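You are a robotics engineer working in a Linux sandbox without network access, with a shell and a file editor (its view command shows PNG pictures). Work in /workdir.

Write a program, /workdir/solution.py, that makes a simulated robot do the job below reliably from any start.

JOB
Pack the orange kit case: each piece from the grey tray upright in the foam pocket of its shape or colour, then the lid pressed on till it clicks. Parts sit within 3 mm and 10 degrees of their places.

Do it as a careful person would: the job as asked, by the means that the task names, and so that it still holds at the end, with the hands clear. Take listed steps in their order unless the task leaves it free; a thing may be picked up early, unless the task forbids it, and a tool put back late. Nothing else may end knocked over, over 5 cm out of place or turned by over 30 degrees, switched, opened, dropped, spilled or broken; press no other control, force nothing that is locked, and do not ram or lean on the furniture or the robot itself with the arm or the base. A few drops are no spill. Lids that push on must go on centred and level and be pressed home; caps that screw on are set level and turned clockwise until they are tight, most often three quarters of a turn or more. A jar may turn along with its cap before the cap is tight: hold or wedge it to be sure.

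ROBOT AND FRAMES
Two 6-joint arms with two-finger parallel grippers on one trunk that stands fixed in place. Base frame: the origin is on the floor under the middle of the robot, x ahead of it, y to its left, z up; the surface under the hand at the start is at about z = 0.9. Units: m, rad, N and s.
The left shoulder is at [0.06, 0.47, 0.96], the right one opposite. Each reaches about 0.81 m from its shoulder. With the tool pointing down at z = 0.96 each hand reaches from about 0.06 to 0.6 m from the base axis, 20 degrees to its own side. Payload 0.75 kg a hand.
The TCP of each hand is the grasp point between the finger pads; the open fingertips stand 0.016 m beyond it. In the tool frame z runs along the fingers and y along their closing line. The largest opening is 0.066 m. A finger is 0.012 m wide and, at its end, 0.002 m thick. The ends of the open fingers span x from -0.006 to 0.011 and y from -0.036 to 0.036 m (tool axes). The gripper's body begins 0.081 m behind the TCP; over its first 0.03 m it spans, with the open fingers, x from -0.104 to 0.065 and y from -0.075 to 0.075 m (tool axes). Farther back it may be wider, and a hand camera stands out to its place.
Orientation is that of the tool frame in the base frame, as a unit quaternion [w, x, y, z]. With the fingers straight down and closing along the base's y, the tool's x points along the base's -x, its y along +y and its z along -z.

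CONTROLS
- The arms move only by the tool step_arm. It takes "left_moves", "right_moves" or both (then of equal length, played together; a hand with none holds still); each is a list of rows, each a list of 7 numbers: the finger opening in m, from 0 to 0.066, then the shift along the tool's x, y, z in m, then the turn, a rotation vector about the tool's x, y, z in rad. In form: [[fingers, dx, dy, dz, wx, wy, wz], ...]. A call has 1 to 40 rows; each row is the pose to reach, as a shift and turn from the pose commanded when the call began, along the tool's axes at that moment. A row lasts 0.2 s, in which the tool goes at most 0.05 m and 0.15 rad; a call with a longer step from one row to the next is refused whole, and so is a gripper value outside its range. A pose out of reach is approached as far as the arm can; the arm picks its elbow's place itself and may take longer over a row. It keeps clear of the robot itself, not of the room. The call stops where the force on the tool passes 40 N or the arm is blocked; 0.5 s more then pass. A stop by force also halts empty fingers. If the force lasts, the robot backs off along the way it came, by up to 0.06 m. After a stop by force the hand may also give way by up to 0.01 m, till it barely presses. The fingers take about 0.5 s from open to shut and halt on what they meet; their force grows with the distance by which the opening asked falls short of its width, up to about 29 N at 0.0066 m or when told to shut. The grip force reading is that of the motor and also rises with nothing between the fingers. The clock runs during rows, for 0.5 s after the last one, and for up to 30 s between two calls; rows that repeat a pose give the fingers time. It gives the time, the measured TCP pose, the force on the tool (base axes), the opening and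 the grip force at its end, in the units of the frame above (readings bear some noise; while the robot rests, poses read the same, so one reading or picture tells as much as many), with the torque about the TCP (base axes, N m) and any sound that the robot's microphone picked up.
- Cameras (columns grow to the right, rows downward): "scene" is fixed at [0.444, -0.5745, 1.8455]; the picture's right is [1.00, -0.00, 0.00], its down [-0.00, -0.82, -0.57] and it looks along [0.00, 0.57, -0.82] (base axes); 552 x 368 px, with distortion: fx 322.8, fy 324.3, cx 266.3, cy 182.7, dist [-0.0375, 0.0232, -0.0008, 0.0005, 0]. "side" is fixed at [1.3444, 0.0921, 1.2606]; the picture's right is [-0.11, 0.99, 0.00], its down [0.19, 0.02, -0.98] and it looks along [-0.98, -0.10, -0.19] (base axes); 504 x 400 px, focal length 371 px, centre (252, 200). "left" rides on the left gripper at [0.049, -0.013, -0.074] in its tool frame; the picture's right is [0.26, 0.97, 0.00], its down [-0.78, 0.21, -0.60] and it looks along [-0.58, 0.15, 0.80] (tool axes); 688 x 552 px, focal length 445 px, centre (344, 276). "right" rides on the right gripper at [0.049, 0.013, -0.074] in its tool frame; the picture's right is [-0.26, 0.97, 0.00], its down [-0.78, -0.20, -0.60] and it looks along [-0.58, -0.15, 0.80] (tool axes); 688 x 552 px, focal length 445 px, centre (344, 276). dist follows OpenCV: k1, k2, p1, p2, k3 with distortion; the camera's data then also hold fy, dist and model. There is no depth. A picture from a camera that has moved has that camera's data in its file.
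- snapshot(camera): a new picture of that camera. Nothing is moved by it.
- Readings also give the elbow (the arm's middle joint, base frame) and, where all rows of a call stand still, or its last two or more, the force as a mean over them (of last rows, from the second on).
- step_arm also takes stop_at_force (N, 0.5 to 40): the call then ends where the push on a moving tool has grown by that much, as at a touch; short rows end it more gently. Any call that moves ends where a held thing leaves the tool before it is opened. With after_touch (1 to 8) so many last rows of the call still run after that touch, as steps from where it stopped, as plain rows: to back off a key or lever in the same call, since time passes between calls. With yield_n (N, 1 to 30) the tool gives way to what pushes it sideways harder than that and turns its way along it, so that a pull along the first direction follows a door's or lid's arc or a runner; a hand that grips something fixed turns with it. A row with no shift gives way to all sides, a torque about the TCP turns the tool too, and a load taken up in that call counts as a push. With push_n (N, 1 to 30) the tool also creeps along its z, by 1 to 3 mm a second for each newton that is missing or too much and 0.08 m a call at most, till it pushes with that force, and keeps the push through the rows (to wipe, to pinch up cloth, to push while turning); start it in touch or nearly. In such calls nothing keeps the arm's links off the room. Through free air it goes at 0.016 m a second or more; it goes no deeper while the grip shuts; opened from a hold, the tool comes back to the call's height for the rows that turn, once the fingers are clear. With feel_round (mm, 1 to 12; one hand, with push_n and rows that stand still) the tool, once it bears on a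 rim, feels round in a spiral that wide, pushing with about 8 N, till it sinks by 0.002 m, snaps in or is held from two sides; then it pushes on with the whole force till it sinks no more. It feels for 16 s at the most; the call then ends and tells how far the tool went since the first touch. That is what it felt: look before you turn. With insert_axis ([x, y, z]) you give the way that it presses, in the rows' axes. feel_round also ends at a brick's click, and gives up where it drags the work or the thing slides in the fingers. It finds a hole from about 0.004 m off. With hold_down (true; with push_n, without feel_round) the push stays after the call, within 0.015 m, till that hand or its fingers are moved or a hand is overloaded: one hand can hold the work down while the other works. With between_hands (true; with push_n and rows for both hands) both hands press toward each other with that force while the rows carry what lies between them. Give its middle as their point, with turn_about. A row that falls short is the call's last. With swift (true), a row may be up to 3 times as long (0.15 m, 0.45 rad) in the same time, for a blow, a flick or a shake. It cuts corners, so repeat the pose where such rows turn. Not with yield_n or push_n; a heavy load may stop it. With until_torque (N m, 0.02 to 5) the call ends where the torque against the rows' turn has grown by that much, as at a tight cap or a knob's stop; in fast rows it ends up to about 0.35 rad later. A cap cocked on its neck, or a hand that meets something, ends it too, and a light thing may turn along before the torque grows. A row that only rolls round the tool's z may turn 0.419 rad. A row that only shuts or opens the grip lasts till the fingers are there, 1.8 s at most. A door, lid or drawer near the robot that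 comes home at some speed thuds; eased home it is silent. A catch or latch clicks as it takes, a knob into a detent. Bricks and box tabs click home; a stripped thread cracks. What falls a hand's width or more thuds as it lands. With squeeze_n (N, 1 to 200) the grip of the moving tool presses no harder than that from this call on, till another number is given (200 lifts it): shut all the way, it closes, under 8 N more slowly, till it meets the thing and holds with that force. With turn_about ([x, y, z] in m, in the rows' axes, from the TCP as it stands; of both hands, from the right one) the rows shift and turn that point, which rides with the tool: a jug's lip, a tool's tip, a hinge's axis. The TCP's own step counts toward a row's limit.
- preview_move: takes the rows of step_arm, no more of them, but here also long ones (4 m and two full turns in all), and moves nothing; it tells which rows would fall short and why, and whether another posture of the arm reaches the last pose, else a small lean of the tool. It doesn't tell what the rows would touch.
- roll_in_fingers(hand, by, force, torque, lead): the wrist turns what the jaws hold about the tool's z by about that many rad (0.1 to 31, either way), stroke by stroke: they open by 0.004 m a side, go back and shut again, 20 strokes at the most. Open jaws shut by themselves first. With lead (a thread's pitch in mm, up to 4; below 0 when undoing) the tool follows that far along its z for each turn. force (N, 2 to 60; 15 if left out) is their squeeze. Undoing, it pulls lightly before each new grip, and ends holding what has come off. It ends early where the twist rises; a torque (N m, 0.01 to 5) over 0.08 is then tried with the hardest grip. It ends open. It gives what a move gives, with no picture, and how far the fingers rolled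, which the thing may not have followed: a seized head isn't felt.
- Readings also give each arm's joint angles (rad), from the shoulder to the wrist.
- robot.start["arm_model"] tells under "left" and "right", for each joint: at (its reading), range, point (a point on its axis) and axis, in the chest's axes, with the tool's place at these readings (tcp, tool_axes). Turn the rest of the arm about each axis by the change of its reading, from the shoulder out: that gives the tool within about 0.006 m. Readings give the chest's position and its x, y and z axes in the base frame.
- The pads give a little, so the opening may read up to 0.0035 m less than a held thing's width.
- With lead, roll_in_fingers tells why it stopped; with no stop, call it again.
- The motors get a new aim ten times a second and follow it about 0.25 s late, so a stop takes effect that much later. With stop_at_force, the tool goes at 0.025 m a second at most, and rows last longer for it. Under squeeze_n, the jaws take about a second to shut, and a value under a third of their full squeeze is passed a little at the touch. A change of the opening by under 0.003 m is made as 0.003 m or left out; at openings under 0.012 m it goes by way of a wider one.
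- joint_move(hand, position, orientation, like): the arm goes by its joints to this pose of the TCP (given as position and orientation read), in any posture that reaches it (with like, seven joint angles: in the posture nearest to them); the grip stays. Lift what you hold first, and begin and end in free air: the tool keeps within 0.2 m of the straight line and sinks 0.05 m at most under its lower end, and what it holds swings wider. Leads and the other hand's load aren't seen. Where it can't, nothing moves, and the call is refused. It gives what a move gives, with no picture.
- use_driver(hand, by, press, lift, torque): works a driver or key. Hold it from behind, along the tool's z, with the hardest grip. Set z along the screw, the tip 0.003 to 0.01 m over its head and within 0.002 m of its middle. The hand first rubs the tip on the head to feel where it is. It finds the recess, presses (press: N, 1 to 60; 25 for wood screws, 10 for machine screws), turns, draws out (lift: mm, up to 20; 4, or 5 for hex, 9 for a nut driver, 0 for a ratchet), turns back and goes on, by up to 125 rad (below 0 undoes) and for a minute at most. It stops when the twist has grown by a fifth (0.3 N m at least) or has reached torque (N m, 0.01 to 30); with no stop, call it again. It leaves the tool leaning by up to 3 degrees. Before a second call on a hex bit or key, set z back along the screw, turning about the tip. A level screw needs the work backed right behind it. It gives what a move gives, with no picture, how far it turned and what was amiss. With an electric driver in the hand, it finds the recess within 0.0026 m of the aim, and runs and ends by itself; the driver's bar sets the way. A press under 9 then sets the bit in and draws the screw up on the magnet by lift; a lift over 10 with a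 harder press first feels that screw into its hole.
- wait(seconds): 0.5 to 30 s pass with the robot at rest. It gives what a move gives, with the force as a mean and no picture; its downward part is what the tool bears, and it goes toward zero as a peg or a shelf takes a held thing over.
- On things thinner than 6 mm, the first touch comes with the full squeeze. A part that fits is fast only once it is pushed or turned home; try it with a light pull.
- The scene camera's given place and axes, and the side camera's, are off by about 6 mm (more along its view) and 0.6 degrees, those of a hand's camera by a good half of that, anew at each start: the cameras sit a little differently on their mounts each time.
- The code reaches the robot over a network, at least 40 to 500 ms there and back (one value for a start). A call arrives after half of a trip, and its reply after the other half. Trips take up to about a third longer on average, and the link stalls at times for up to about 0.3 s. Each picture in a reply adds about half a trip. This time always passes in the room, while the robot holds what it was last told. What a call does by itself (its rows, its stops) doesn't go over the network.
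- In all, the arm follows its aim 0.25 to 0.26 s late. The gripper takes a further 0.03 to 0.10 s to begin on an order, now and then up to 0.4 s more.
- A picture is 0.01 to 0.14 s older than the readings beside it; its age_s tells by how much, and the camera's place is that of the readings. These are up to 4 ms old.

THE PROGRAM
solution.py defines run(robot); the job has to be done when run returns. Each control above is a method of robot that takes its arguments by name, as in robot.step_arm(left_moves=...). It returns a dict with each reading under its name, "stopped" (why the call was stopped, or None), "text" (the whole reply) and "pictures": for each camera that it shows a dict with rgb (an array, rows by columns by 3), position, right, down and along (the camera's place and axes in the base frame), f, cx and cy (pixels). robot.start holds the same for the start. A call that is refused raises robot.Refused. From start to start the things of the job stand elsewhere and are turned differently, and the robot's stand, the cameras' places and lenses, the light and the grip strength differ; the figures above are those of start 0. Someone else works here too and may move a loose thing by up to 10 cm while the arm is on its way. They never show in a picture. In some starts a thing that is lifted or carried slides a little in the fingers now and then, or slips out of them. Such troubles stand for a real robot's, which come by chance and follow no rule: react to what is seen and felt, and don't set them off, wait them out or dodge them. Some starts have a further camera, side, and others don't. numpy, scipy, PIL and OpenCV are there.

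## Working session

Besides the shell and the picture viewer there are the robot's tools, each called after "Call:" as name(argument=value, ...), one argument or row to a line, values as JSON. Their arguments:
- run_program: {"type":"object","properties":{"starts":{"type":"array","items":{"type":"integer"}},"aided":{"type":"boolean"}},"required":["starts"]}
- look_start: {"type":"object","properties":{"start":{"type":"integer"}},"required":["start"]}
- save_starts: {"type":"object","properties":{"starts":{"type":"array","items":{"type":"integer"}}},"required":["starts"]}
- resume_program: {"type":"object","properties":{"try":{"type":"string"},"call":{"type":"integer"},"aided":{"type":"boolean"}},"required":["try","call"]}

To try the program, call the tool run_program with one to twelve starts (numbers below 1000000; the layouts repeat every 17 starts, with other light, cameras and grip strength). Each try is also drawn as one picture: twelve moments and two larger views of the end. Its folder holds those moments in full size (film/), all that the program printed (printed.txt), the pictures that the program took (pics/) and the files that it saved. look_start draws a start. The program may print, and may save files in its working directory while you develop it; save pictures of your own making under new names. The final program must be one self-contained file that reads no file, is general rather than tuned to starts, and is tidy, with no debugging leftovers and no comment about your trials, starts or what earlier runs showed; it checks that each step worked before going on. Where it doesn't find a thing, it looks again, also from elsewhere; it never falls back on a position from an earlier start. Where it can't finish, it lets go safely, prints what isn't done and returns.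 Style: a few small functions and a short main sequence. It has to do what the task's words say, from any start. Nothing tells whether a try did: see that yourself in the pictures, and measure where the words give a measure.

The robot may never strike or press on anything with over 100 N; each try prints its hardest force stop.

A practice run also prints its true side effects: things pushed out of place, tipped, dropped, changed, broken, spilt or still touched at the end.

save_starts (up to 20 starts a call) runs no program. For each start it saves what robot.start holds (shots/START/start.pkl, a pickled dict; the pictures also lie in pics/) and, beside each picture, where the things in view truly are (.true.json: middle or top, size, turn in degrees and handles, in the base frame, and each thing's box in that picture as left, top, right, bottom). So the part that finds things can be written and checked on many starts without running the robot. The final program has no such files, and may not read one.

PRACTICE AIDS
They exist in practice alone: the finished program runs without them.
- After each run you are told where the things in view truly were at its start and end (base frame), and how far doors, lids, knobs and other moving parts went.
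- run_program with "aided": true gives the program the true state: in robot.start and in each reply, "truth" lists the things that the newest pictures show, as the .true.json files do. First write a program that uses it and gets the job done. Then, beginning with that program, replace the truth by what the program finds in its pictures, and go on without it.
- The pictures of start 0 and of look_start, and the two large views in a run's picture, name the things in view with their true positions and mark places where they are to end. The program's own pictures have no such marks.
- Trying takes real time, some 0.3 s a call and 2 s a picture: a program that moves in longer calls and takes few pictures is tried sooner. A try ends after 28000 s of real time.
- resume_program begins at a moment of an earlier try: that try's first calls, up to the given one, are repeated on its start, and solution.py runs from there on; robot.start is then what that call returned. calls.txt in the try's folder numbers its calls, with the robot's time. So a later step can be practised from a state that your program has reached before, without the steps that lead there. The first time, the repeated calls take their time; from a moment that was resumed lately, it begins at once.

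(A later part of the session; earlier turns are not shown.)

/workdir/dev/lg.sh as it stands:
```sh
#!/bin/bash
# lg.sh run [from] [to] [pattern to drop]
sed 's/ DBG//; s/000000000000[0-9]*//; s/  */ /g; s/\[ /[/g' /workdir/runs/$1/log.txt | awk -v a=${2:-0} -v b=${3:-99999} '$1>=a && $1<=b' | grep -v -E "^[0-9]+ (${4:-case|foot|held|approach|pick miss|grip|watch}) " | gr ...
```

Call:
run_program(
  starts=[53,45,54,55,56,57,58,59,60,61,63,65],
)

```text
start 53: the program ran to its end; ended at 937 s after 346 calls; force stops 0; side effects: none; picture: runs/037_start53/film.png
truly, at the start (base frame, m): trial meter middle [0.525, 0.254, 0.927], turned -91.0 degrees; spare battery pack middle [0.403, 0.063, 0.929], turned 70.0 degrees; sealant bottle middle [0.462, 0.293, 0.93], turned 57.0 degrees; pipe union middle [0.481, 0.167, 0.927], turned -175.0 degrees; pipe union middle [0.458, 0.237, 0.927], turned 94.0 degrees; hot line transmitter middle [0.494, 0.107, 0.93], turned 5.0 degrees; cold line transmitter middle [0.366, 0.135, 0.926], turned -179.0 degrees; radio module middle [0.409, 0.128, 0.93], turned 99.0 degrees; orange case lid middle [0.448, -0.399, 0.936], turned 86.0 degrees; kit goods tray middle [0.479, 0.184, 0.905], turned -91.0 degrees; orange kit case middle [0.515, -0.13, 0.915], turned -90.0 degrees
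truly, at the end (base frame, m): trial meter middle [0.553, -0.083, 0.933], turned -90.0 degrees; spare battery pack middle [0.554, -0.172, 0.935], turned 89.0 degrees; sealant bottle middle [0.552, -0.221, 0.936], turned 28.0 degrees; pipe union middle [0.485, -0.087, 0.933], turned 107.0 degrees; pipe union middle [0.484, -0.04, 0.933], turned 49.0 degrees; hot line transmitter middle [0.484, -0.134, 0.936], turned 19.0 degrees; cold line transmitter middle [0.485, -0.177, 0.936], turned -146.0 degrees; radio module middle [0.485, -0.22, 0.936], turned 90.0 degrees; orange case lid middle [0.515, -0.13, 0.96], turned 90.0 degrees; back nuts drawer middle [0.668, 0.65, 1.027], slid to 0.0 (shut 0.0, open 0.105); failed resin print middle [0.627, 0.514, 0.917], turned -65.0 degrees
truly, parts that move: back nuts drawer slides from 0 (shut) to 105 (open) mm: 0 at the start, 0 to 0 on the way, 0 at the end; spacers drawer slides from 0 (shut) to 105 (open) mm: 0 at the start, 0 to 0 on the way, 0 at the end; programmer lid turns from 0 (shut) to 105 (open) degrees: -0 at the start, -0 to -0 on the way, -0 at the end; brass union nut turns from 0 (shut) to 360 (open) degrees: 0 at the start, 0 to 0 on the way, 0 at the end; logger rocker switch turns from -11 (shut) to 11 (open) degrees: -11 at the start, -11 to -11 on the way, -11 at the end; board test button slides from 0 (shut) to 0 (open) mm: -0 at the start, -0 to -0 on the way, -0 at the end; meter power button slides from 0 (shut) to 1 (open) mm: -0 at the start, -0 to -0 on the way, -0 at the end; flash button slides from 0 (shut) to 2 (open) mm: -0 at the start, -0 to -0 on the way, -0 at the end
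The case is packed and its lid has clicked shut.
calls 346 real 1166

start 45: the program ran to its end; ended at 947 s after 406 calls; force stops 0; side effects: none; picture: runs/037_start45/film.png
truly, at the start (base frame, m): trial meter middle [0.558, 0.42, 0.927], turned -79.0 degrees; spare battery pack middle [0.516, 0.301, 0.929], turned -5.0 degrees; sealant bottle middle [0.474, 0.499, 0.926], turned 62.0 degrees; pipe union middle [0.572, 0.315, 0.927], turned -65.0 degrees; pipe union middle [0.539, 0.228, 0.927], turned -6.0 degrees; hot line transmitter middle [0.631, 0.285, 0.927], turned 73.0 degrees; cold line transmitter middle [0.496, 0.167, 0.926], turned -134.0 degrees; radio module middle [0.415, 0.474, 0.926], turned 26.0 degrees; orange case lid middle [0.501, -0.282, 0.936], turned -5.0 degrees; kit goods tray middle [0.525, 0.332, 0.905], turned -90.0 degrees; orange kit case middle [0.565, 0.02, 0.915], turned -90.0 degrees; flash button middle [0.677, -0.543, 0.943], slid to -0.0 (shut 0.0, open 0.002)
truly, at the end (base frame, m): trial meter middle [0.569, 0.062, 0.933], turned -90.0 degrees; spare battery pack middle [0.569, -0.027, 0.935], turned -89.0 degrees; sealant bottle middle [0.568, -0.075, 0.936], turned -78.0 degrees; pipe union middle [0.5, 0.106, 0.933], turned -94.0 degrees; pipe union middle [0.5, 0.058, 0.933], turned -21.0 degrees; hot line transmitter middle [0.501, 0.011, 0.936], turned 59.0 degrees; cold line transmitter middle [0.502, -0.032, 0.936], turned -118.0 degrees; radio module middle [0.501, -0.075, 0.936], turned 2.0 degrees; orange case lid middle [0.531, 0.015, 0.96], turned 90.0 degrees; kit goods tray middle [0.525, 0.332, 0.905], turned -90.0 degrees
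truly, parts that move: flash button slides from 0 (shut) to 2 (open) mm: -0 at the start, -0 to -0 on the way, -0 at the end; programmer lid turns from 0 (shut) to 105 (open) degrees: -0 at the start, -0 to -0 on the way, -0 at the end; brass union nut turns from 0 (shut) to 360 (open) degrees: 0 at the start, 0 to 0 on the way, 0 at the end; meter power button slides from 0 (shut) to 1 (open) mm: -0 at the start, -0 to -0 on the way, -0 at the end; hand pump plunger slides from 0 (shut) to 35 (open) mm: -0 at the start, -0 to -0 on the way, -0 at the end; logger rocker switch turns from -11 (shut) to 11 (open) degrees: -11 at the start, -11 to -11 on the way, -11 at the end; spacers drawer slides from 0 (shut) to 105 (open) mm: 0 at the start, 0 to 0 on the way, 0 at the end; spare drawer slides from 0 (shut) to 105 (open) mm: 0 at the start, 0 to 0 on the way, 0 at the end
The case is packed and its lid has clicked shut.
calls 406 real 1227

start 54: the program ran to its end; ended at 893 s after 418 calls; force stops 0; side effects: none; picture: runs/037_start54/film.png
truly, at the start (base frame, m): trial meter middle [0.52, 0.352, 0.927], turned -90.0 degrees; spare battery pack middle [0.557, 0.119, 0.925], turned -10.0 degrees; sealant bottle middle [0.427, 0.397, 0.93], turned -90.0 degrees; pipe union middle [0.488, 0.258, 0.927], turned 106.0 degrees; pipe union middle [0.483, 0.164, 0.927], turned -161.0 degrees; hot line transmitter middle [0.582, 0.175, 0.926], turned -132.0 degrees; cold line transmitter middle [0.407, 0.12, 0.926], turned 25.0 degrees; radio module middle [0.366, 0.199, 0.926], turned -105.0 degrees; orange case lid middle [0.556, -0.313, 0.938], turned -55.0 degrees; kit goods tray middle [0.475, 0.282, 0.905], turned -90.0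 degrees; orange kit case middle [0.515, -0.03, 0.915], turned -90.0 degrees
truly, at the end (base frame, m): trial meter middle [0.553, 0.018, 0.933], turned -90.0 degrees; spare battery pack middle [0.553, -0.073, 0.935], turned -90.0 degrees; sealant bottle middle [0.553, -0.12, 0.936], turned -135.0 degrees; pipe union middle [0.485, 0.059, 0.933], turned 91.0 degrees; pipe union middle [0.485, 0.011, 0.933], turned -176.0 degrees; hot line transmitter middle [0.485, -0.033, 0.936], turned -147.0 degrees; cold line transmitter middle [0.485, -0.077, 0.936], turned 10.0 degrees; radio module middle [0.485, -0.119, 0.936], turned -90.0 degrees; orange case lid middle [0.515, -0.03, 0.96], turned 90.0 degrees; flash button middle [0.627, -0.593, 0.943], slid to -0.0 (shut 0.0, open 0.002); kit goods tray middle [0.475, 0.282, 0.905], turned -90.0 degrees; failed resin print middle [0.627, 0.614, 0.917], turned -65.0 degrees
truly, parts that move: flash button slides from 0 (shut) to 2 (open) mm: -0 at the start, -0 to -0 on the way, -0 at the end; programmer lid turns from 0 (shut) to 105 (open) degrees: -0 at the start, -0 to -0 on the way, -0 at the end; hand pump plunger slides from 0 (shut) to 35 (open) mm: -0 at the start, -0 to -0 on the way, -0 at the end; brass union nut turns from 0 (shut) to 360 (open) degrees: 0 at the start, 0 to 0 on the way, 0 at the end; logger rocker switch turns from -11 (shut) to 11 (open) degrees: -11 at the start, -11 to -11 on the way, -11 at the end; board test button slides from 0 (shut) to 0 (open) mm: -0 at the start, -0 to -0 on the way, -0 at the end; meter power button slides from 0 (shut) to 1 (open) mm: -0 at the start, -0 to -0 on the way, -0 at the end; red vent tap turns from 0 (shut) to 90 (open) degrees: 90 at the start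, 90 to 90 on the way, 90 at the end
The case is packed and its lid has clicked shut.
calls 418 real 1068

start 55: the program ran to its end; ended at 878 s after 359 calls; force stops 0; side effects: none; picture: runs/037_start55/film.png
truly, at the start (base frame, m): trial meter middle [0.48, 0.276, 0.927], turned 103.0 degrees; spare battery pack middle [0.414, 0.339, 0.929], turned -90.0 degrees; sealant bottle middle [0.497, 0.397, 0.926], turned -110.0 degrees; pipe union middle [0.404, 0.4, 0.923], turned -81.0 degrees; pipe union middle [0.314, 0.393, 0.923], turned 126.0 degrees; hot line transmitter middle [0.426, 0.172, 0.93], turned -171.0 degrees; cold line transmitter middle [0.408, 0.29, 0.93], turned 144.0 degrees; radio module middle [0.419, 0.064, 0.926], turned 134.0 degrees; orange case lid middle [0.504, -0.355, 0.938], turned -41.0 degrees; kit goods tray middle [0.425, 0.232, 0.905], turned -90.0 degrees; flash button middle [0.577, -0.643, 0.943], slid to -0.0 (shut 0.0, open 0.002); programmer lid middle [0.65, -0.6, 0.959], turned to -0.0 degrees (shut 0.0, open 105.0); board programmer middle [0.635, -0.6, 0.927], turned -90.0 degrees
truly, at the end (base frame, m): trial meter middle [0.501, -0.033, 0.933], turned 90.0 degrees; spare battery pack middle [0.501, -0.124, 0.935], turned -89.0 degrees; sealant bottle middle [0.499, -0.171, 0.936], turned -154.0 degrees; pipe union middle [0.434, 0.01, 0.933], turned -112.0 degrees; pipe union middle [0.433, -0.039, 0.933], turned 80.0 degrees; hot line transmitter middle [0.432, -0.084, 0.936], turned -166.0 degrees; cold line transmitter middle [0.433, -0.127, 0.936], turned 98.0 degrees; radio module middle [0.431, -0.171, 0.936], turned -179.0 degrees; orange case lid middle [0.462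, -0.081, 0.96], turned 90.0 degrees; flash button middle [0.577, -0.643, 0.943], slid to -0.0 (shut 0.0, open 0.002); failed resin print middle [0.577, 0.564, 0.917], turned -65.0 degrees; programmer lid middle [0.65, -0.6, 0.959], turned to -0.0 degrees (shut 0.0, open 105.0); top tool drawer middle [0.499, 0.68, 0.779], slid to 0.0 (shut 0.0, open 0.475); board programmer middle [0.635, -0.6, 0.927], turned -90.0 degrees; kit goods tray middle [0.425, 0.232, 0.905], turned -90.0 degrees
truly, parts that move: flash button slides from 0 (shut) to 2 (open) mm: -0 at the start, -0 to -0 on the way, -0 at the end; programmer lid turns from 0 (shut) to 105 (open) degrees: -0 at the start, -0 to -0 on the way, -0 at the end; top tool drawer slides from 0 (shut) to 475 (open) mm: 0 at the start, 0 to 0 on the way, 0 at the end; back nuts drawer slides from 0 (shut) to 105 (open) mm: 0 at the start, 0 to 0 on the way, 0 at the end; meter power button slides from 0 (shut) to 1 (open) mm: -0 at the start, -0 to -0 on the way, -0 at the end; hand pump plunger slides from 0 (shut) to 35 (open) mm: -0 at the start, -0 to -0 on the way, -0 at the end; brass union nut turns from 0 (shut) to 360 (open) degrees: 0 at the start, 0 to 0 on the way, 0 at the end; logger rocker switch turns from -11 (shut) to 11 (open) degrees: -11 at the start, -11 to -11 on the way, -11 at the end
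The case is packed and its lid has clicked shut.
calls 359 real 1093

start 56: the program ran to its end; ended at 891 s after 349 calls; force stops 0; side effects: none; picture: runs/037_start56/film.png
truly, at the start (base frame, m): trial meter middle [0.488, 0.325, 0.927], turned -70.0 degrees; spare battery pack middle [0.367, 0.203, 0.929], turned 31.0 degrees; sealant bottle middle [0.472, 0.447, 0.926], turned -97.0 degrees; pipe union middle [0.428, 0.202, 0.927], turned 171.0 degrees; pipe union middle [0.399, 0.264, 0.927], turned -139.0 degrees; hot line transmitter middle [0.497, 0.18, 0.93], turned 74.0 degrees; cold line transmitter middle [0.421, 0.363, 0.93], turned 147.0 degrees; radio module middle [0.314, 0.227, 0.926], turned -15.0 degrees; orange case lid middle [0.476, -0.306, 0.938], turned 61.0 degrees; kit goods tray middle [0.425, 0.282, 0.905], turned -90.0 degrees; flash button middle [0.577, -0.593, 0.943], slid to -0.0 (shut 0.0, open 0.002); programmer lid middle [0.65, -0.55, 0.959], turned to -0.0 degrees (shut 0.0, open 105.0); printed meter cover middle [0.684, 0.197, 0.928], turned 3.0 degrees; board programmer middle [0.635, -0.55, 0.927], turned -90.0 degrees; orange kit case middle [0.465, -0.03, 0.915], turned -90.0 degrees; failed resin print middle [0.577, 0.614, 0.917], turned -65.0 degrees
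truly, at the end (base frame, m): trial meter middle [0.502, 0.015, 0.933], turned -90.0 degrees; spare battery pack middle [0.501, -0.075, 0.935], turned -90.0 degrees; sealant bottle middle [0.501, -0.123, 0.936], turned -158.0 degrees; pipe union middle [0.433, 0.01, 0.933], turned 171.0 degrees; pipe union middle [0.433, 0.057, 0.933], turned -153.0 degrees; hot line transmitter middle [0.433, -0.037, 0.936], turned 60.0 degrees; cold line transmitter middle [0.433, -0.079, 0.936], turned 132.0 degrees; radio module middle [0.433, -0.122, 0.936], turned 0.0 degrees; orange case lid middle [0.463, -0.033, 0.96], turned 89.0 degrees; flash button middle [0.577, -0.593, 0.943], slid to -0.0 (shut 0.0, open 0.002); failed resin print middle [0.577, 0.614, 0.917], turned -65.0 degrees; kit goods tray middle [0.425, 0.282, 0.905], turned -90.0 degrees; programmer lid middle [0.65, -0.55, 0.959], turned to -0.0 degrees (shut 0.0, open 105.0); board programmer middle [0.635, -0.55, 0.927], turned -90.0 degrees; hand pump plunger middle [0.666, -0.71, 1.022], slid to -0.0 (shut 0.0, open 0.035)
truly, parts that move: flash button slides from 0 (shut) to 2 (open) mm: -0 at the start, -0 to -0 on the way, -0 at the end; programmer lid turns from 0 (shut) to 105 (open) degrees: -0 at the start, -0 to -0 on the way, -0 at the end; hand pump plunger slides from 0 (shut) to 35 (open) mm: -0 at the start, -0 to -0 on the way, -0 at the end; brass union nut turns from 0 (shut) to 360 (open) degrees: 0 at the start, 0 to 0 on the way, 0 at the end; meter power button slides from 0 (shut) to 1 (open) mm: -0 at the start, -0 to -0 on the way, -0 at the end; back nuts drawer slides from 0 (shut) to 105 (open) mm: 0 at the start, 0 to 0 on the way, 0 at the end; spacers drawer slides from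 0 (shut) to 105 (open) mm: 0 at the start, 0 to 0 on the way, 0 at the end
The case is packed and its lid has clicked shut.
calls 349 real 1071

start 57: the program ran to its end; ended at 781 s after 327 calls; force stops 0; side effects: none; picture: runs/037_start57/film.png
truly, at the start (base frame, m): trial meter middle [0.47, 0.302, 0.927], turned -90.0 degrees; spare battery pack middle [0.387, 0.107, 0.929], turned 168.0 degrees; sealant bottle middle [0.349, 0.309, 0.93], turned -19.0 degrees; pipe union middle [0.499, 0.177, 0.927], turned -7.0 degrees; pipe union middle [0.484, 0.108, 0.927], turned 170.0 degrees; hot line transmitter middle [0.319, 0.181, 0.926], turned -140.0 degrees; cold line transmitter middle [0.344, 0.445, 0.912], turned -10.0 degrees; radio module middle [0.397, 0.155, 0.93], turned 87.0 degrees; orange case lid middle [0.511, -0.382, 0.938], turned 19.0 degrees; kit goods tray middle [0.426, 0.232, 0.905], turned -90.0 degrees; orange kit case middle [0.465, -0.08, 0.915], turned -90.0 degrees; printed meter cover middle [0.665, 0.123, 0.928], turned 2.0 degrees; failed resin print middle [0.577, 0.564, 0.917], turned -65.0 degrees; display lens middle [0.628, -0.238, 0.904], turned 145.0 degrees
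truly, at the end (base frame, m): trial meter middle [0.504, -0.033, 0.933], turned -90.0 degrees; spare battery pack middle [0.502, -0.121, 0.935], turned 90.0 degrees; sealant bottle middle [0.502, -0.17, 0.936], turned -47.0 degrees; pipe union middle [0.435, -0.037, 0.933], turned -37.0 degrees; pipe union middle [0.435, 0.01, 0.933], turned 171.0 degrees; hot line transmitter middle [0.435, -0.084, 0.936], turned 177.0 degrees; cold line transmitter middle [0.435, -0.127, 0.936], turned 39.0 degrees; radio module middle [0.435, -0.171, 0.936], turned 91.0 degrees; orange case lid middle [0.465, -0.08, 0.96], turned 90.0 degrees; failed resin print middle [0.577, 0.564, 0.917], turned -65.0 degrees; flash button middle [0.577, -0.643, 0.943], slid to -0.0 (shut 0.0, open 0.002); kit goods tray middle [0.426, 0.232, 0.905], turned -90.0 degrees; programmer lid middle [0.649, -0.6, 0.959], turned to -0.0 degrees (shut 0.0, open 105.0); board programmer middle [0.635, -0.6, 0.927], turned -90.0 degrees
truly, parts that move: spacers drawer slides from 0 (shut) to 105 (open) mm: 0 at the start, 0 to 0 on the way, 0 at the end; flash button slides from 0 (shut) to 2 (open) mm: -0 at the start, -0 to -0 on the way, -0 at the end; programmer lid turns from 0 (shut) to 105 (open) degrees: -0 at the start, -0 to -0 on the way, -0 at the end; back nuts drawer slides from 0 (shut) to 105 (open) mm: 0 at the start, 0 to 0 on the way, 0 at the end; brass union nut turns from 0 (shut) to 360 (open) degrees: 0 at the start, 0 to 0 on the way, 0 at the end; hand pump plunger slides from 0 (shut) to 35 (open) mm: -0 at the start, -0 to -0 on the way, -0 at the end; spare drawer slides from 0 (shut) to 105 (open) mm: 0 at the start, 0 to 0 on the way, 0 at the end; logger rocker switch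 turns from -11 (shut) to 11 (open) degrees: -11 at the start, -11 to -11 on the way, -11 at the end
The case is packed and its lid has clicked shut.
calls 327 real 1079

start 58: the program ran to its end; ended at 789 s after 340 calls; force stops 0; side effects: none; picture: runs/037_start58/film.png
truly, at the start (base frame, m): trial meter middle [0.419, 0.322, 0.927], turned -93.0 degrees; spare battery pack middle [0.454, 0.116, 0.929], turned -57.0 degrees; sealant bottle middle [0.33, 0.4, 0.926], turned -15.0 degrees; pipe union middle [0.429, 0.179, 0.927], turned -18.0 degrees; pipe union middle [0.481, 0.205, 0.927], turned -96.0 degrees; hot line transmitter middle [0.501, 0.07, 0.926], turned -166.0 degrees; cold line transmitter middle [0.367, 0.349, 0.93], turned 171.0 degrees; radio module middle [0.503, 0.322, 0.93], turned -7.0 degrees; orange case lid middle [0.394, -0.384, 0.936], turned -72.0 degrees; kit goods tray middle [0.425, 0.233, 0.905], turned -90.0 degrees; failed resin print middle [0.577, 0.564, 0.917], turned -65.0 degrees; flash button middle [0.577, -0.643, 0.943], slid to -0.0 (shut 0.0, open 0.002); programmer lid middle [0.65, -0.6, 0.959], turned to -0.0 degrees (shut 0.0, open 105.0); printed meter cover middle [0.665, 0.123, 0.928], turned 2.0 degrees; board programmer middle [0.635, -0.6, 0.927], turned -90.0 degrees
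truly, at the end (base frame, m): trial meter middle [0.504, -0.032, 0.933], turned 90.0 degrees; spare battery pack middle [0.502, -0.121, 0.935], turned -90.0 degrees; sealant bottle middle [0.502, -0.17, 0.936], turned -63.0 degrees; pipe union middle [0.429, 0.179, 0.927], turned -18.0 degrees; pipe union middle [0.435, -0.038, 0.933], turned -118.0 degrees; hot line transmitter middle [0.435, -0.084, 0.936], turned -177.0 degrees; cold line transmitter middle [0.436, -0.126, 0.936], turned 138.0 degrees; radio module middle [0.434, -0.17, 0.936], turned -90.0 degrees; orange case lid middle [0.394, -0.384, 0.936], turned -72.0 degrees; failed resin print middle [0.577, 0.564, 0.917], turned -65.0 degrees; flash button middle [0.577, -0.643, 0.943], slid to -0.0 (shut 0.0, open 0.002); back nuts drawer middle [0.618, 0.7, 1.027], slid to 0.0 (shut 0.0, open 0.105); spacers drawer middle [0.618, 0.7, 0.973], slid to 0.0 (shut 0.0, open 0.105); programmer lid middle [0.65, -0.6, 0.959], turned to -0.0 degrees (shut 0.0, open 105.0); spare drawer middle [0.618, 0.7, 0.919], slid to 0.0 (shut 0.0, open 0.105); olives drawer middle [0.618, 0.8, 1.027], slid to 0.0 (shut 0.0, open 0.105)
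truly, parts that move: flash button slides from 0 (shut) to 2 (open) mm: -0 at the start, -0 to -0 on the way, -0 at the end; programmer lid turns from 0 (shut) to 105 (open) degrees: -0 at the start, -0 to -0 on the way, -0 at the end; back nuts drawer slides from 0 (shut) to 105 (open) mm: 0 at the start, 0 to 0 on the way, 0 at the end; spacers drawer slides from 0 (shut) to 105 (open) mm: 0 at the start, 0 to 0 on the way, 0 at the end; olives drawer slides from 0 (shut) to 105 (open) mm: 0 at the start, 0 to 0 on the way, 0 at the end; brass union nut turns from 0 (shut) to 360 (open) degrees: 0 at the start, 0 to 0 on the way, 0 at the end; spare drawer slides from 0 (shut) to 105 (open) mm: 0 at the start, 0 to 0 on the way, 0 at the end; logger rocker switch turns from -11 (shut) to 11 (open) degrees: -11 at the start, -11 to -11 on the way, -11 at the end
Not in place: union, lid
calls 340 real 1016

start 59: the program ran to its end; ended at 771 s after 342 calls; force stops 0; side effects: none; picture: runs/037_start59/film.png
truly, at the start (base frame, m): trial meter middle [0.506, 0.266, 0.927], turned -90.0 degrees; spare battery pack middle [0.441, 0.107, 0.929], turned 163.0 degrees; sealant bottle middle [0.392, 0.326, 0.93], turned -73.0 degrees; pipe union middle [0.509, 0.151, 0.927], turned -90.0 degrees; pipe union middle [0.413, 0.201, 0.927], turned -90.0 degrees; hot line transmitter middle [0.579, 0.17, 0.926], turned 122.0 degrees; cold line transmitter middle [0.463, 0.018, 0.926], turned 48.0 degrees; radio module middle [0.455, 0.152, 0.93], turned -113.0 degrees; orange case lid middle [0.444, -0.422, 0.936], turned -2.0 degrees; orange kit case middle [0.515, -0.13, 0.915], turned -90.0 degrees; olives drawer middle [0.668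, 0.75, 1.027], slid to 0.0 (shut 0.0, open 0.105); back nuts drawer middle [0.668, 0.65, 1.027], slid to 0.0 (shut 0.0, open 0.105); rotors drawer middle [0.668, 0.75, 0.973], slid to 0.0 (shut 0.0, open 0.105); seals drawer middle [0.668, 0.85, 1.027], slid to 0.0 (shut 0.0, open 0.105); turbine rotor middle [0.668, 0.754, 0.967], turned 28.0 degrees; cable gland middle [0.634, 0.828, 0.916], turned 13.0 degrees
truly, at the end (base frame, m): trial meter middle [0.553, -0.082, 0.933], turned -90.0 degrees; spare battery pack middle [0.553, -0.172, 0.935], turned 89.0 degrees; sealant bottle middle [0.553, -0.22, 0.936], turned -103.0 degrees; pipe union middle [0.485, -0.087, 0.933], turned -151.0 degrees; pipe union middle [0.485, -0.039, 0.933], turned -138.0 degrees; hot line transmitter middle [0.485, -0.133, 0.936], turned 123.0 degrees; cold line transmitter middle [0.486, -0.176, 0.936], turned 33.0 degrees; radio module middle [0.486, -0.221, 0.936], turned -91.0 degrees; orange case lid middle [0.515, -0.13, 0.96], turned 90.0 degrees; flash button middle [0.627, -0.693, 0.943], slid to -0.0 (shut 0.0, open 0.002)
truly, parts that move: olives drawer slides from 0 (shut) to 105 (open) mm: 0 at the start, 0 to 0 on the way, 0 at the end; back nuts drawer slides from 0 (shut) to 105 (open) mm: 0 at the start, 0 to 0 on the way, 0 at the end; rotors drawer slides from 0 (shut) to 105 (open) mm: 0 at the start, 0 to 0 on the way, 0 at the end; seals drawer slides from 0 (shut) to 105 (open) mm: 0 at the start, 0 to 0 on the way, 0 at the end; brass union nut turns from 0 (shut) to 360 (open) degrees: 0 at the start, 0 to 0 on the way, 0 at the end; flash button slides from 0 (shut) to 2 (open) mm: -0 at the start, -0 to -0 on the way, -0 at the end; programmer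 lid turns from 0 (shut) to 105 (open) degrees: -0 at the start, -0 to -0 on the way, -0 at the end; logger rocker switch turns from -11 (shut) to 11 (open) degrees: -11 at the start, -11 to -11 on the way, -11 at the end
The case is packed and its lid has clicked shut.
calls 342 real 978

start 60: the program ran to its end; ended at 822 s after 352 calls; force stops 0; side effects: none; picture: runs/037_start60/film.png
truly, at the start (base frame, m): trial meter middle [0.489, 0.33, 0.927], turned -108.0 degrees; spare battery pack middle [0.447, 0.152, 0.929], turned -74.0 degrees; sealant bottle middle [0.415, 0.261, 0.93], turned 123.0 degrees; pipe union middle [0.494, 0.233, 0.927], turned -111.0 degrees; pipe union middle [0.381, 0.146, 0.927], turned -115.0 degrees; hot line transmitter middle [0.404, 0.203, 0.93], turned -111.0 degrees; cold line transmitter middle [0.397, 0.07, 0.926], turned 134.0 degrees; radio module middle [0.338, 0.08, 0.926], turned 93.0 degrees; orange case lid middle [0.488, -0.324, 0.938], turned 174.0 degrees; kit goods tray middle [0.434, 0.246, 0.905], turned -88.0 degrees; orange kit case middle [0.465, -0.08, 0.915], turned -90.0 degrees; printed meter cover middle [0.694, 0.106, 0.928], turned 0.0 degrees
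truly, at the end (base frame, m): trial meter middle [0.502, -0.033, 0.933], turned -90.0 degrees; spare battery pack middle [0.504, -0.123, 0.935], turned -91.0 degrees; sealant bottle middle [0.502, -0.171, 0.936], turned 123.0 degrees; pipe union middle [0.436, -0.038, 0.933], turned -140.0 degrees; pipe union middle [0.434, 0.011, 0.933], turned -115.0 degrees; hot line transmitter middle [0.435, -0.085, 0.936], turned -97.0 degrees; cold line transmitter middle [0.434, -0.128, 0.936], turned 127.0 degrees; radio module middle [0.435, -0.17, 0.936], turned 90.0 degrees; orange case lid middle [0.465, -0.08, 0.96], turned -90.0 degrees; failed resin print middle [0.577, 0.564, 0.917], turned -65.0 degrees; back nuts drawer middle [0.618, 0.7, 1.027], slid to 0.0 (shut 0.0, open 0.105); spacers drawer middle [0.618, 0.7, 0.973], slid to 0.0 (shut 0.0, open 0.105); programmer lid middle [0.649, -0.6, 0.959], turned to -0.0 degrees (shut 0.0, open 105.0); board programmer middle [0.635, -0.6, 0.927], turned -90.0 degrees; kit goods tray middle [0.434, 0.246, 0.905], turned -88.0 degrees
truly, parts that move: back nuts drawer slides from 0 (shut) to 105 (open) mm: 0 at the start, 0 to 0 on the way, 0 at the end; spacers drawer slides from 0 (shut) to 105 (open) mm: 0 at the start, 0 to 0 on the way, 0 at the end; spare drawer slides from 0 (shut) to 105 (open) mm: 0 at the start, 0 to 0 on the way, 0 at the end; olives drawer slides from 0 (shut) to 105 (open) mm: 0 at the start, 0 to 0 on the way, 0 at the end; programmer lid turns from 0 (shut) to 105 (open) degrees: -0 at the start, -0 to -0 on the way, -0 at the end; brass union nut turns from 0 (shut) to 360 (open) degrees: 0 at the start, 0 to 0 on the way, 0 at the end; flash button slides from 0 (shut) to 2 (open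) mm: -0 at the start, -0 to -0 on the way, -0 at the end
The case is packed and its lid has clicked shut.
calls 352 real 986

start 61: the program ran to its end; ended at 842 s after 338 calls; force stops 0; side effects: none; picture: runs/037_start61/film.png
truly, at the start (base frame, m): trial meter middle [0.433, 0.378, 0.927], turned -12.0 degrees; spare battery pack middle [0.373, 0.255, 0.929], turned -98.0 degrees; sealant bottle middle [0.414, 0.473, 0.93], turned -94.0 degrees; pipe union middle [0.498, 0.306, 0.927], turned -94.0 degrees; pipe union middle [0.42, 0.308, 0.927], turned 48.0 degrees; hot line transmitter middle [0.507, 0.232, 0.93], turned 43.0 degrees; cold line transmitter middle [0.555, 0.351, 0.92], turned 67.0 degrees; radio module middle [0.443, 0.169, 0.926], turned -173.0 degrees; orange case lid middle [0.467, -0.348, 0.936], turned 179.0 degrees; kit goods tray middle [0.453, 0.355, 0.905], turned -94.0 degrees; flash button middle [0.627, -0.543, 0.943], slid to -0.0 (shut 0.0, open 0.002); orange kit case middle [0.515, 0.02, 0.915], turned -90.0 degrees; programmer lid middle [0.7, -0.5, 0.959], turned to -0.0 degrees (shut 0.0, open 105.0)
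truly, at the end (base frame, m): trial meter middle [0.553, 0.068, 0.933], turned -91.0 degrees; spare battery pack middle [0.553, -0.023, 0.935], turned -91.0 degrees; sealant bottle middle [0.553, -0.071, 0.936], turned -138.0 degrees; pipe union middle [0.486, 0.063, 0.933], turned -124.0 degrees; pipe union middle [0.487, 0.11, 0.933], turned 32.0 degrees; hot line transmitter middle [0.486, 0.015, 0.936], turned 11.0 degrees; cold line transmitter middle [0.484, -0.027, 0.936], turned 114.0 degrees; radio module middle [0.485, -0.071, 0.936], turned 179.0 degrees; orange case lid middle [0.515, 0.02, 0.96], turned -91.0 degrees; kit goods tray middle [0.453, 0.354, 0.905], turned -95.0 degrees; flash button middle [0.627, -0.543, 0.943], slid to -0.0 (shut 0.0, open 0.002); failed resin print middle [0.627, 0.664, 0.917], turned -65.0 degrees
truly, parts that move: flash button slides from 0 (shut) to 2 (open) mm: -0 at the start, -0 to -0 on the way, -0 at the end; programmer lid turns from 0 (shut) to 105 (open) degrees: -0 at the start, -0 to -0 on the way, -0 at the end; brass union nut turns from 0 (shut) to 360 (open) degrees: 0 at the start, 0 to 0 on the way, 0 at the end; meter power button slides from 0 (shut) to 1 (open) mm: -0 at the start, -0 to -0 on the way, -0 at the end; spare drawer slides from 0 (shut) to 105 (open) mm: 0 at the start, 0 to 0 on the way, 0 at the end; logger rocker switch turns from -11 (shut) to 11 (open) degrees: -11 at the start, -11 to -11 on the way, -11 at the end; hand pump plunger slides from 0 (shut) to 35 (open) mm: -0 at the start, -0 to -0 on the way, -0 at the end
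The case is packed and its lid has clicked shut.
calls 338 real 990

start 63: the program ran to its end; ended at 799 s after 368 calls; force stops 0; side effects: none; picture: runs/037_start63/film.png
truly, at the start (base frame, m): trial meter middle [0.446, 0.325, 0.927], turned 64.0 degrees; spare battery pack middle [0.361, 0.151, 0.929], turned 88.0 degrees; sealant bottle middle [0.348, 0.315, 0.93], turned -35.0 degrees; pipe union middle [0.473, 0.187, 0.927], turned -90.0 degrees; pipe union middle [0.378, 0.222, 0.927], turned 170.0 degrees; hot line transmitter middle [0.316, 0.198, 0.926], turned -98.0 degrees; cold line transmitter middle [0.316, 0.381, 0.926], turned -87.0 degrees; radio module middle [0.469, 0.113, 0.93], turned -108.0 degrees; orange case lid middle [0.415, -0.411, 0.936], turned 67.0 degrees; kit goods tray middle [0.425, 0.232, 0.905], turned -90.0 degrees; flash button middle [0.577, -0.643, 0.943], slid to -0.0 (shut 0.0, open 0.002); programmer lid middle [0.65, -0.6, 0.959], turned to -0.0 degrees (shut 0.0, open 105.0); printed meter cover middle [0.665, 0.123, 0.928], turned 2.0 degrees; board programmer middle [0.635, -0.6, 0.927], turned -90.0 degrees; failed resin print middle [0.577, 0.564, 0.917], turned -65.0 degrees; orange kit case middle [0.465, -0.08, 0.915], turned -90.0 degrees
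truly, at the end (base frame, m): trial meter middle [0.503, -0.033, 0.933], turned -90.0 degrees; spare battery pack middle [0.502, -0.123, 0.935], turned 90.0 degrees; sealant bottle middle [0.503, -0.17, 0.936], turned -65.0 degrees; pipe union middle [0.434, -0.038, 0.933], turned -116.0 degrees; pipe union middle [0.435, 0.01, 0.933], turned 171.0 degrees; hot line transmitter middle [0.434, -0.084, 0.936], turned -158.0 degrees; cold line transmitter middle [0.434, -0.127, 0.936], turned -152.0 degrees; radio module middle [0.435, -0.169, 0.936], turned -90.0 degrees; orange case lid middle [0.465, -0.08, 0.96], turned 90.0 degrees; failed resin print middle [0.577, 0.564, 0.917], turned -65.0 degrees; programmer lid middle [0.65, -0.6, 0.959], turned to -0.0 degrees (shut 0.0, open 105.0); board programmer middle [0.635, -0.6, 0.927], turned -90.0 degrees; kit goods tray middle [0.425, 0.232, 0.905], turned -90.0 degrees
truly, parts that move: flash button slides from 0 (shut) to 2 (open) mm: -0 at the start, -0 to -0 on the way, -0 at the end; programmer lid turns from 0 (shut) to 105 (open) degrees: -0 at the start, -0 to -0 on the way, -0 at the end; back nuts drawer slides from 0 (shut) to 105 (open) mm: 0 at the start, 0 to 0 on the way, 0 at the end; spacers drawer slides from 0 (shut) to 105 (open) mm: 0 at the start, 0 to 0 on the way, 0 at the end; brass union nut turns from 0 (shut) to 360 (open) degrees: 0 at the start, 0 to 0 on the way, 0 at the end; logger rocker switch turns from -11 (shut) to 11 (open) degrees: -11 at the start, -11 to -11 on the way, -11 at the end; meter power button slides from 0 (shut) to 1 (open) mm: -0 at the start, -0 to -0 on the way, -0 at the end; spare drawer slides from 0 (shut) to 105 (open) mm: 0 at the start, 0 to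 0 on the way, 0 at the end
The case is packed and its lid has clicked shut.
calls 368 real 982

start 65: the program ran to its end; ended at 1257 s after 576 calls; force stops 0; side effects: none; picture: runs/037_start65/film.png
truly, at the start (base frame, m): trial meter middle [0.588, 0.323, 0.927], turned 99.0 degrees; spare battery pack middle [0.564, 0.138, 0.929], turned 140.0 degrees; sealant bottle middle [0.479, 0.357, 0.93], turned -84.0 degrees; pipe union middle [0.596, 0.217, 0.927], turned 93.0 degrees; pipe union middle [0.487, 0.185, 0.927], turned -94.0 degrees; hot line transmitter middle [0.547, 0.226, 0.93], turned -123.0 degrees; cold line transmitter middle [0.484, 0.302, 0.93], turned -84.0 degrees; radio module middle [0.5, 0.135, 0.93], turned -165.0 degrees; orange case lid middle [0.57, -0.385, 0.936], turned 86.0 degrees
truly, at the end (base frame, m): trial meter middle [0.62, -0.035, 0.933], turned 91.0 degrees; spare battery pack middle [0.622, -0.126, 0.935], turned -89.0 degrees; sealant bottle middle [0.621, -0.174, 0.936], turned -155.0 degrees; pipe union middle [0.55, -0.043, 0.933], turned 139.0 degrees; pipe union middle [0.55, 0.004, 0.933], turned -62.0 degrees; hot line transmitter middle [0.552, -0.09, 0.936], turned 29.0 degrees; cold line transmitter middle [0.553, -0.132, 0.936], turned -129.0 degrees; radio module middle [0.554, -0.175, 0.936], turned -89.0 degrees; orange case lid middle [0.582, -0.084, 0.96], turned 91.0 degrees
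truly, parts that move: brass union nut turns from 0 (shut) to 360 (open) degrees: 0 at the start, 0 to 0 on the way, 0 at the end; back nuts drawer slides from 0 (shut) to 105 (open) mm: 0 at the start, 0 to 0 on the way, 0 at the end; spacers drawer slides from 0 (shut) to 105 (open) mm: 0 at the start, 0 to 0 on the way, 0 at the end; programmer lid turns from 0 (shut) to 105 (open) degrees: -0 at the start, -0 to -0 on the way, -0 at the end; left double base unit door turns from 0 (shut) to 108 (open) degrees: 0 at the start, 0 to 0 on the way, 0 at the end; top tool drawer slides from 0 (shut) to 475 (open) mm: 0 at the start, 0 to 0 on the way, 0 at the end; meter power button slides from 0 (shut) to 1 (open) mm: -0 at the start, -0 to -0 on the way, -0 at the end; flash button slides from 0 (shut) to 2 (open) mm: -0 at the start, -0 to -0 on the way, -0 at the end
The case is packed and its lid has clicked shut.
calls 576 real 1437
```

```bash
cd /workdir/dev; ./lg.sh 037_start58 0 9999 'case|held|far|foot|grip|pick miss' | grep -E "union|Not|STOP" | cut -c1-150 | head -50; grep -h "drift" ../runs/037_*/log.txt | sed 's/.*drift \[//; s/\].*//' | awk '{m=($1*$1+$2*$2+$3*$3)^.5; if(m>1) print}' | head; ./lg.sh 037_start45 0 9999 xx | awk '/hop lid/{f=1} f' | grep -E "watch|rim" | cut -c1-120
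```

```text
44 found union [472.5 206.6 924.8] 1 0.61 252
44 found union [420.4 182.1 903.8] 162 0.68 88
222 STOP step_arm stopped in row 6 (right hand): the held thing left the tool; the commanded pose is now the measured one
274 locate union 0.57 245 True [471.6 207.5 927.1] 0.0
274 hop union left slant 30 0.021 5.9 True [428.3 -36.7]
298 seated union 0.62 202 [0.1 1.3 -0. -1.2 0.4 0.3]
300 locate union 0.53 138 True [420.2 178.7 897.2] 179.0
329 locate union 0.56 127 True [421.1 180. 893.6] 178.9
331 locate union 0.51 135 True [419.9 180.4 895.2] 179.0
333 locate union 0.55 132 True [418. 179.4 891.9] 178.4
335 locate union 0.53 133 True [420.1 181.9 891.2] 179.2
337 locate union 0.54 132 True [419.1 179.8 894.6] 178.6
339 locate union 0.51 140 True [419.2 179.7 894.8] 179.1
340 Not in place: union, lid
-0.8 -0.4 -0.7
-0.9 -0.5 -0.9
-0.9 -0.5 -0.3
385 watch 0.6 0.6 447 [-0.3 -0.5 0.8 0.1 1.6 -1.7]
385 rim [0.1 -1.6 60.6] [59. 59. 62.2 62.1]
390 watch 0.51 0.51 420 [1.9 0.3 0.1 1.7 3.9 1.9]
390 rim [-7.3 -1.1 44.5] [40.6 48.3 40.8 48.5]
394 watch 0.48 0.48 423 [-0.1 -0. -0.1 0.4 -0.5 -0.7]
394 rim [-2.4 -4.2 42.4] [34.1 42.1 42.6 50.6]
397 watch 0.47 0.47 421 [-1.2 0.6 -0.1 -0.6 -1.3 -0.1]
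397 rim [0.4 0.2 24.7] [24.3 25. 24.4 25.1]
```

```bash
cd /workdir/runs; grep -h -E "DBG found" 03[2-7]*/log.txt | sed 's/ transmitter//; s/[][]/ /g' | awk '$8>15 {printf "%s z%d l%s q%s n%s; ", $4,$7-900,$8,$9,$10}'; echo; echo; grep -h "DBG other" 03[4-7]*/log.txt | sed 's/ transmitter//; s/[][]/ /g' | awk '{printf "%s %s/%s>%s/%s r%d; ", $4,$5,$6,$7,$8, sqrt($9*$9+$10*$10)}'
```

```text
radio z-10 l43 q0.61 n179; sealant z19 l106 q0.48 n106; sealant z16 l91 q0.59 n325; cold z14 l93 q0.62 n227; radio z17 l27 q0.67 n128; cold z39 l112 q0.54 n136; battery z6 l90 q0.85 n157; radio z18 l28 q0.73 n176; radio z19 l31 q0.57 n202; radio z28 l69 q0.56 n213; cold z13 l93 q0.72 n210; radio z24 l63 q0.56 n206; radio z18 l95 q0.57 n182; radio z36 l44 q0.56 n135; radio z29 l39 q0.64 n131; radio z29 l68 q0.77 n134; radio z28 l23 q0.58 n125; cold z32 l122 q0.45 n224; cold z13 l87 q0.72 n160; cold z4 l116 q0.48 n83; cold z26 l111 q0.45 n175; cold z10 l106 q0.65 n233; radio z21 l100 q0.7 n188; battery z33 l116 q0.54 n91; cold z7 l90 q0.69 n233; cold z34 l63 q0.5 n199; union z34 l49 q0.53 n101; radio z26 l42 q0.57 n179; cold z16 l68 q0.64 n249; radio z40 l76 q0.73 n220; sealant z12 l84 q0.56 n332; cold z39 l112 q0.5 n143; radio z28 l16 q0.56 n219; radio z6 l98 q0.79 n174; radio z15 l89 q0.59 n126; cold z41 l114 q0.5 n145; union z17 l93 q0.48 n197; union z1 l78 q0.46 n90; union z34 l103 q0.64 n91; union z20 l131 q0.43 n168; union z5 l92 q0.53 n154; union z16 l104 q0.7 n161; radio z28 l48 q0.59 n211; meter z32 l72 q0.43 n125; meter z36 l57 q0.47 n197; sealant z18 l133 q0.55 n126; radio z27 l22 q0.63 n220; radio z16 l52 q0.73 n219; union z31 l126 q0.53 n80; battery z3 l91 q0.77 n198; union z19 l92 q0.62 n179; battery z6 l18 q0.67 n103; union z32 l118 q0.47 n81; cold z9 l91 q0.66 n228; radio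 z24 l64 q0.57 n147; battery z37 l43 q0.59 n71; cold z21 l68 q0.54 n267; hot z17 l115 q0.77 n229; radio z41 l32 q0.65 n219; radio z37 l22 q0.74 n179; radio z15 l89 q0.66 n178; sealant z24 l132 q0.55 n130; cold z3 l111 q0.45 n114; cold z0 l107 q0.43 n105; union z14 l102 q0.57 n151; sealant z38 l165 q0.62 n125; radio z38 l19 q0.62 n128; sealant z47 l97 q0.55 n99; cold z8 l92 q0.6 n229; cold z5 l89 q0.77 n231; radio z19 l36 q0.65 n178; union z3 l162 q0.68 n88; cold z19 l68 q0.51 n267; union z36 l45 q0.47 n148; union z-1 l174 q0.44 n96; cold z51 l39 q0.44 n88; radio z21 l63 q0.6 n186; hot z43 l57 q0.43 n245; hot z13 l90 q0.7 n230; hot z18 l92 q0.73 n209; 

battery 0.21/198>0.65/198 r5; meter 0.44/552>0.53/555 r3; battery 0.22/198>0.67/144 r107; battery 0.49/198>0.82/144 r26; sealant 0.41/350>0.55/340 r6; sealant 0.29/320>0.54/342 r130; radio 0.31/179>0.75/220 r23; sealant 0.09/335>0.55/340 r2; battery 0.13/144>0.68/144 r1; battery 0.28/198>0.73/154 r14; union 0.18/149>0.52/247 r122; battery 0.17/198>0.72/198 r44; battery 0.29/198>0.65/198 r91; meter 0.27/590>0.72/645 r0; sealant 0.31/347>0.52/340 r3; sealant 0.28/313>0.52/363 r131; battery 0.33/198>0.45/144 r42; battery 0.17/198>0.65/198 r68; battery 0.34/198>0.48/198 r51; battery 0.48/198>0.64/198 r51; battery 0.56/198>0.68/198 r3; battery 0.4/154>0.83/164 r89; sealant 0.06/339>0.56/228 r2; meter 0.52/556>0.62/548 r2; sealant 0.07/279>0.48/338 r170; radio 0.37/153>0.72/220 r20; sealant 0.4/361>0.52/340 r7; sealant 0.39/357>0.52/340 r6; radio 0.4/178>0.72/178 r41; sealant 0.4/358>0.52/338 r7; union 0.45/135>0.59/250 r174; 
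```

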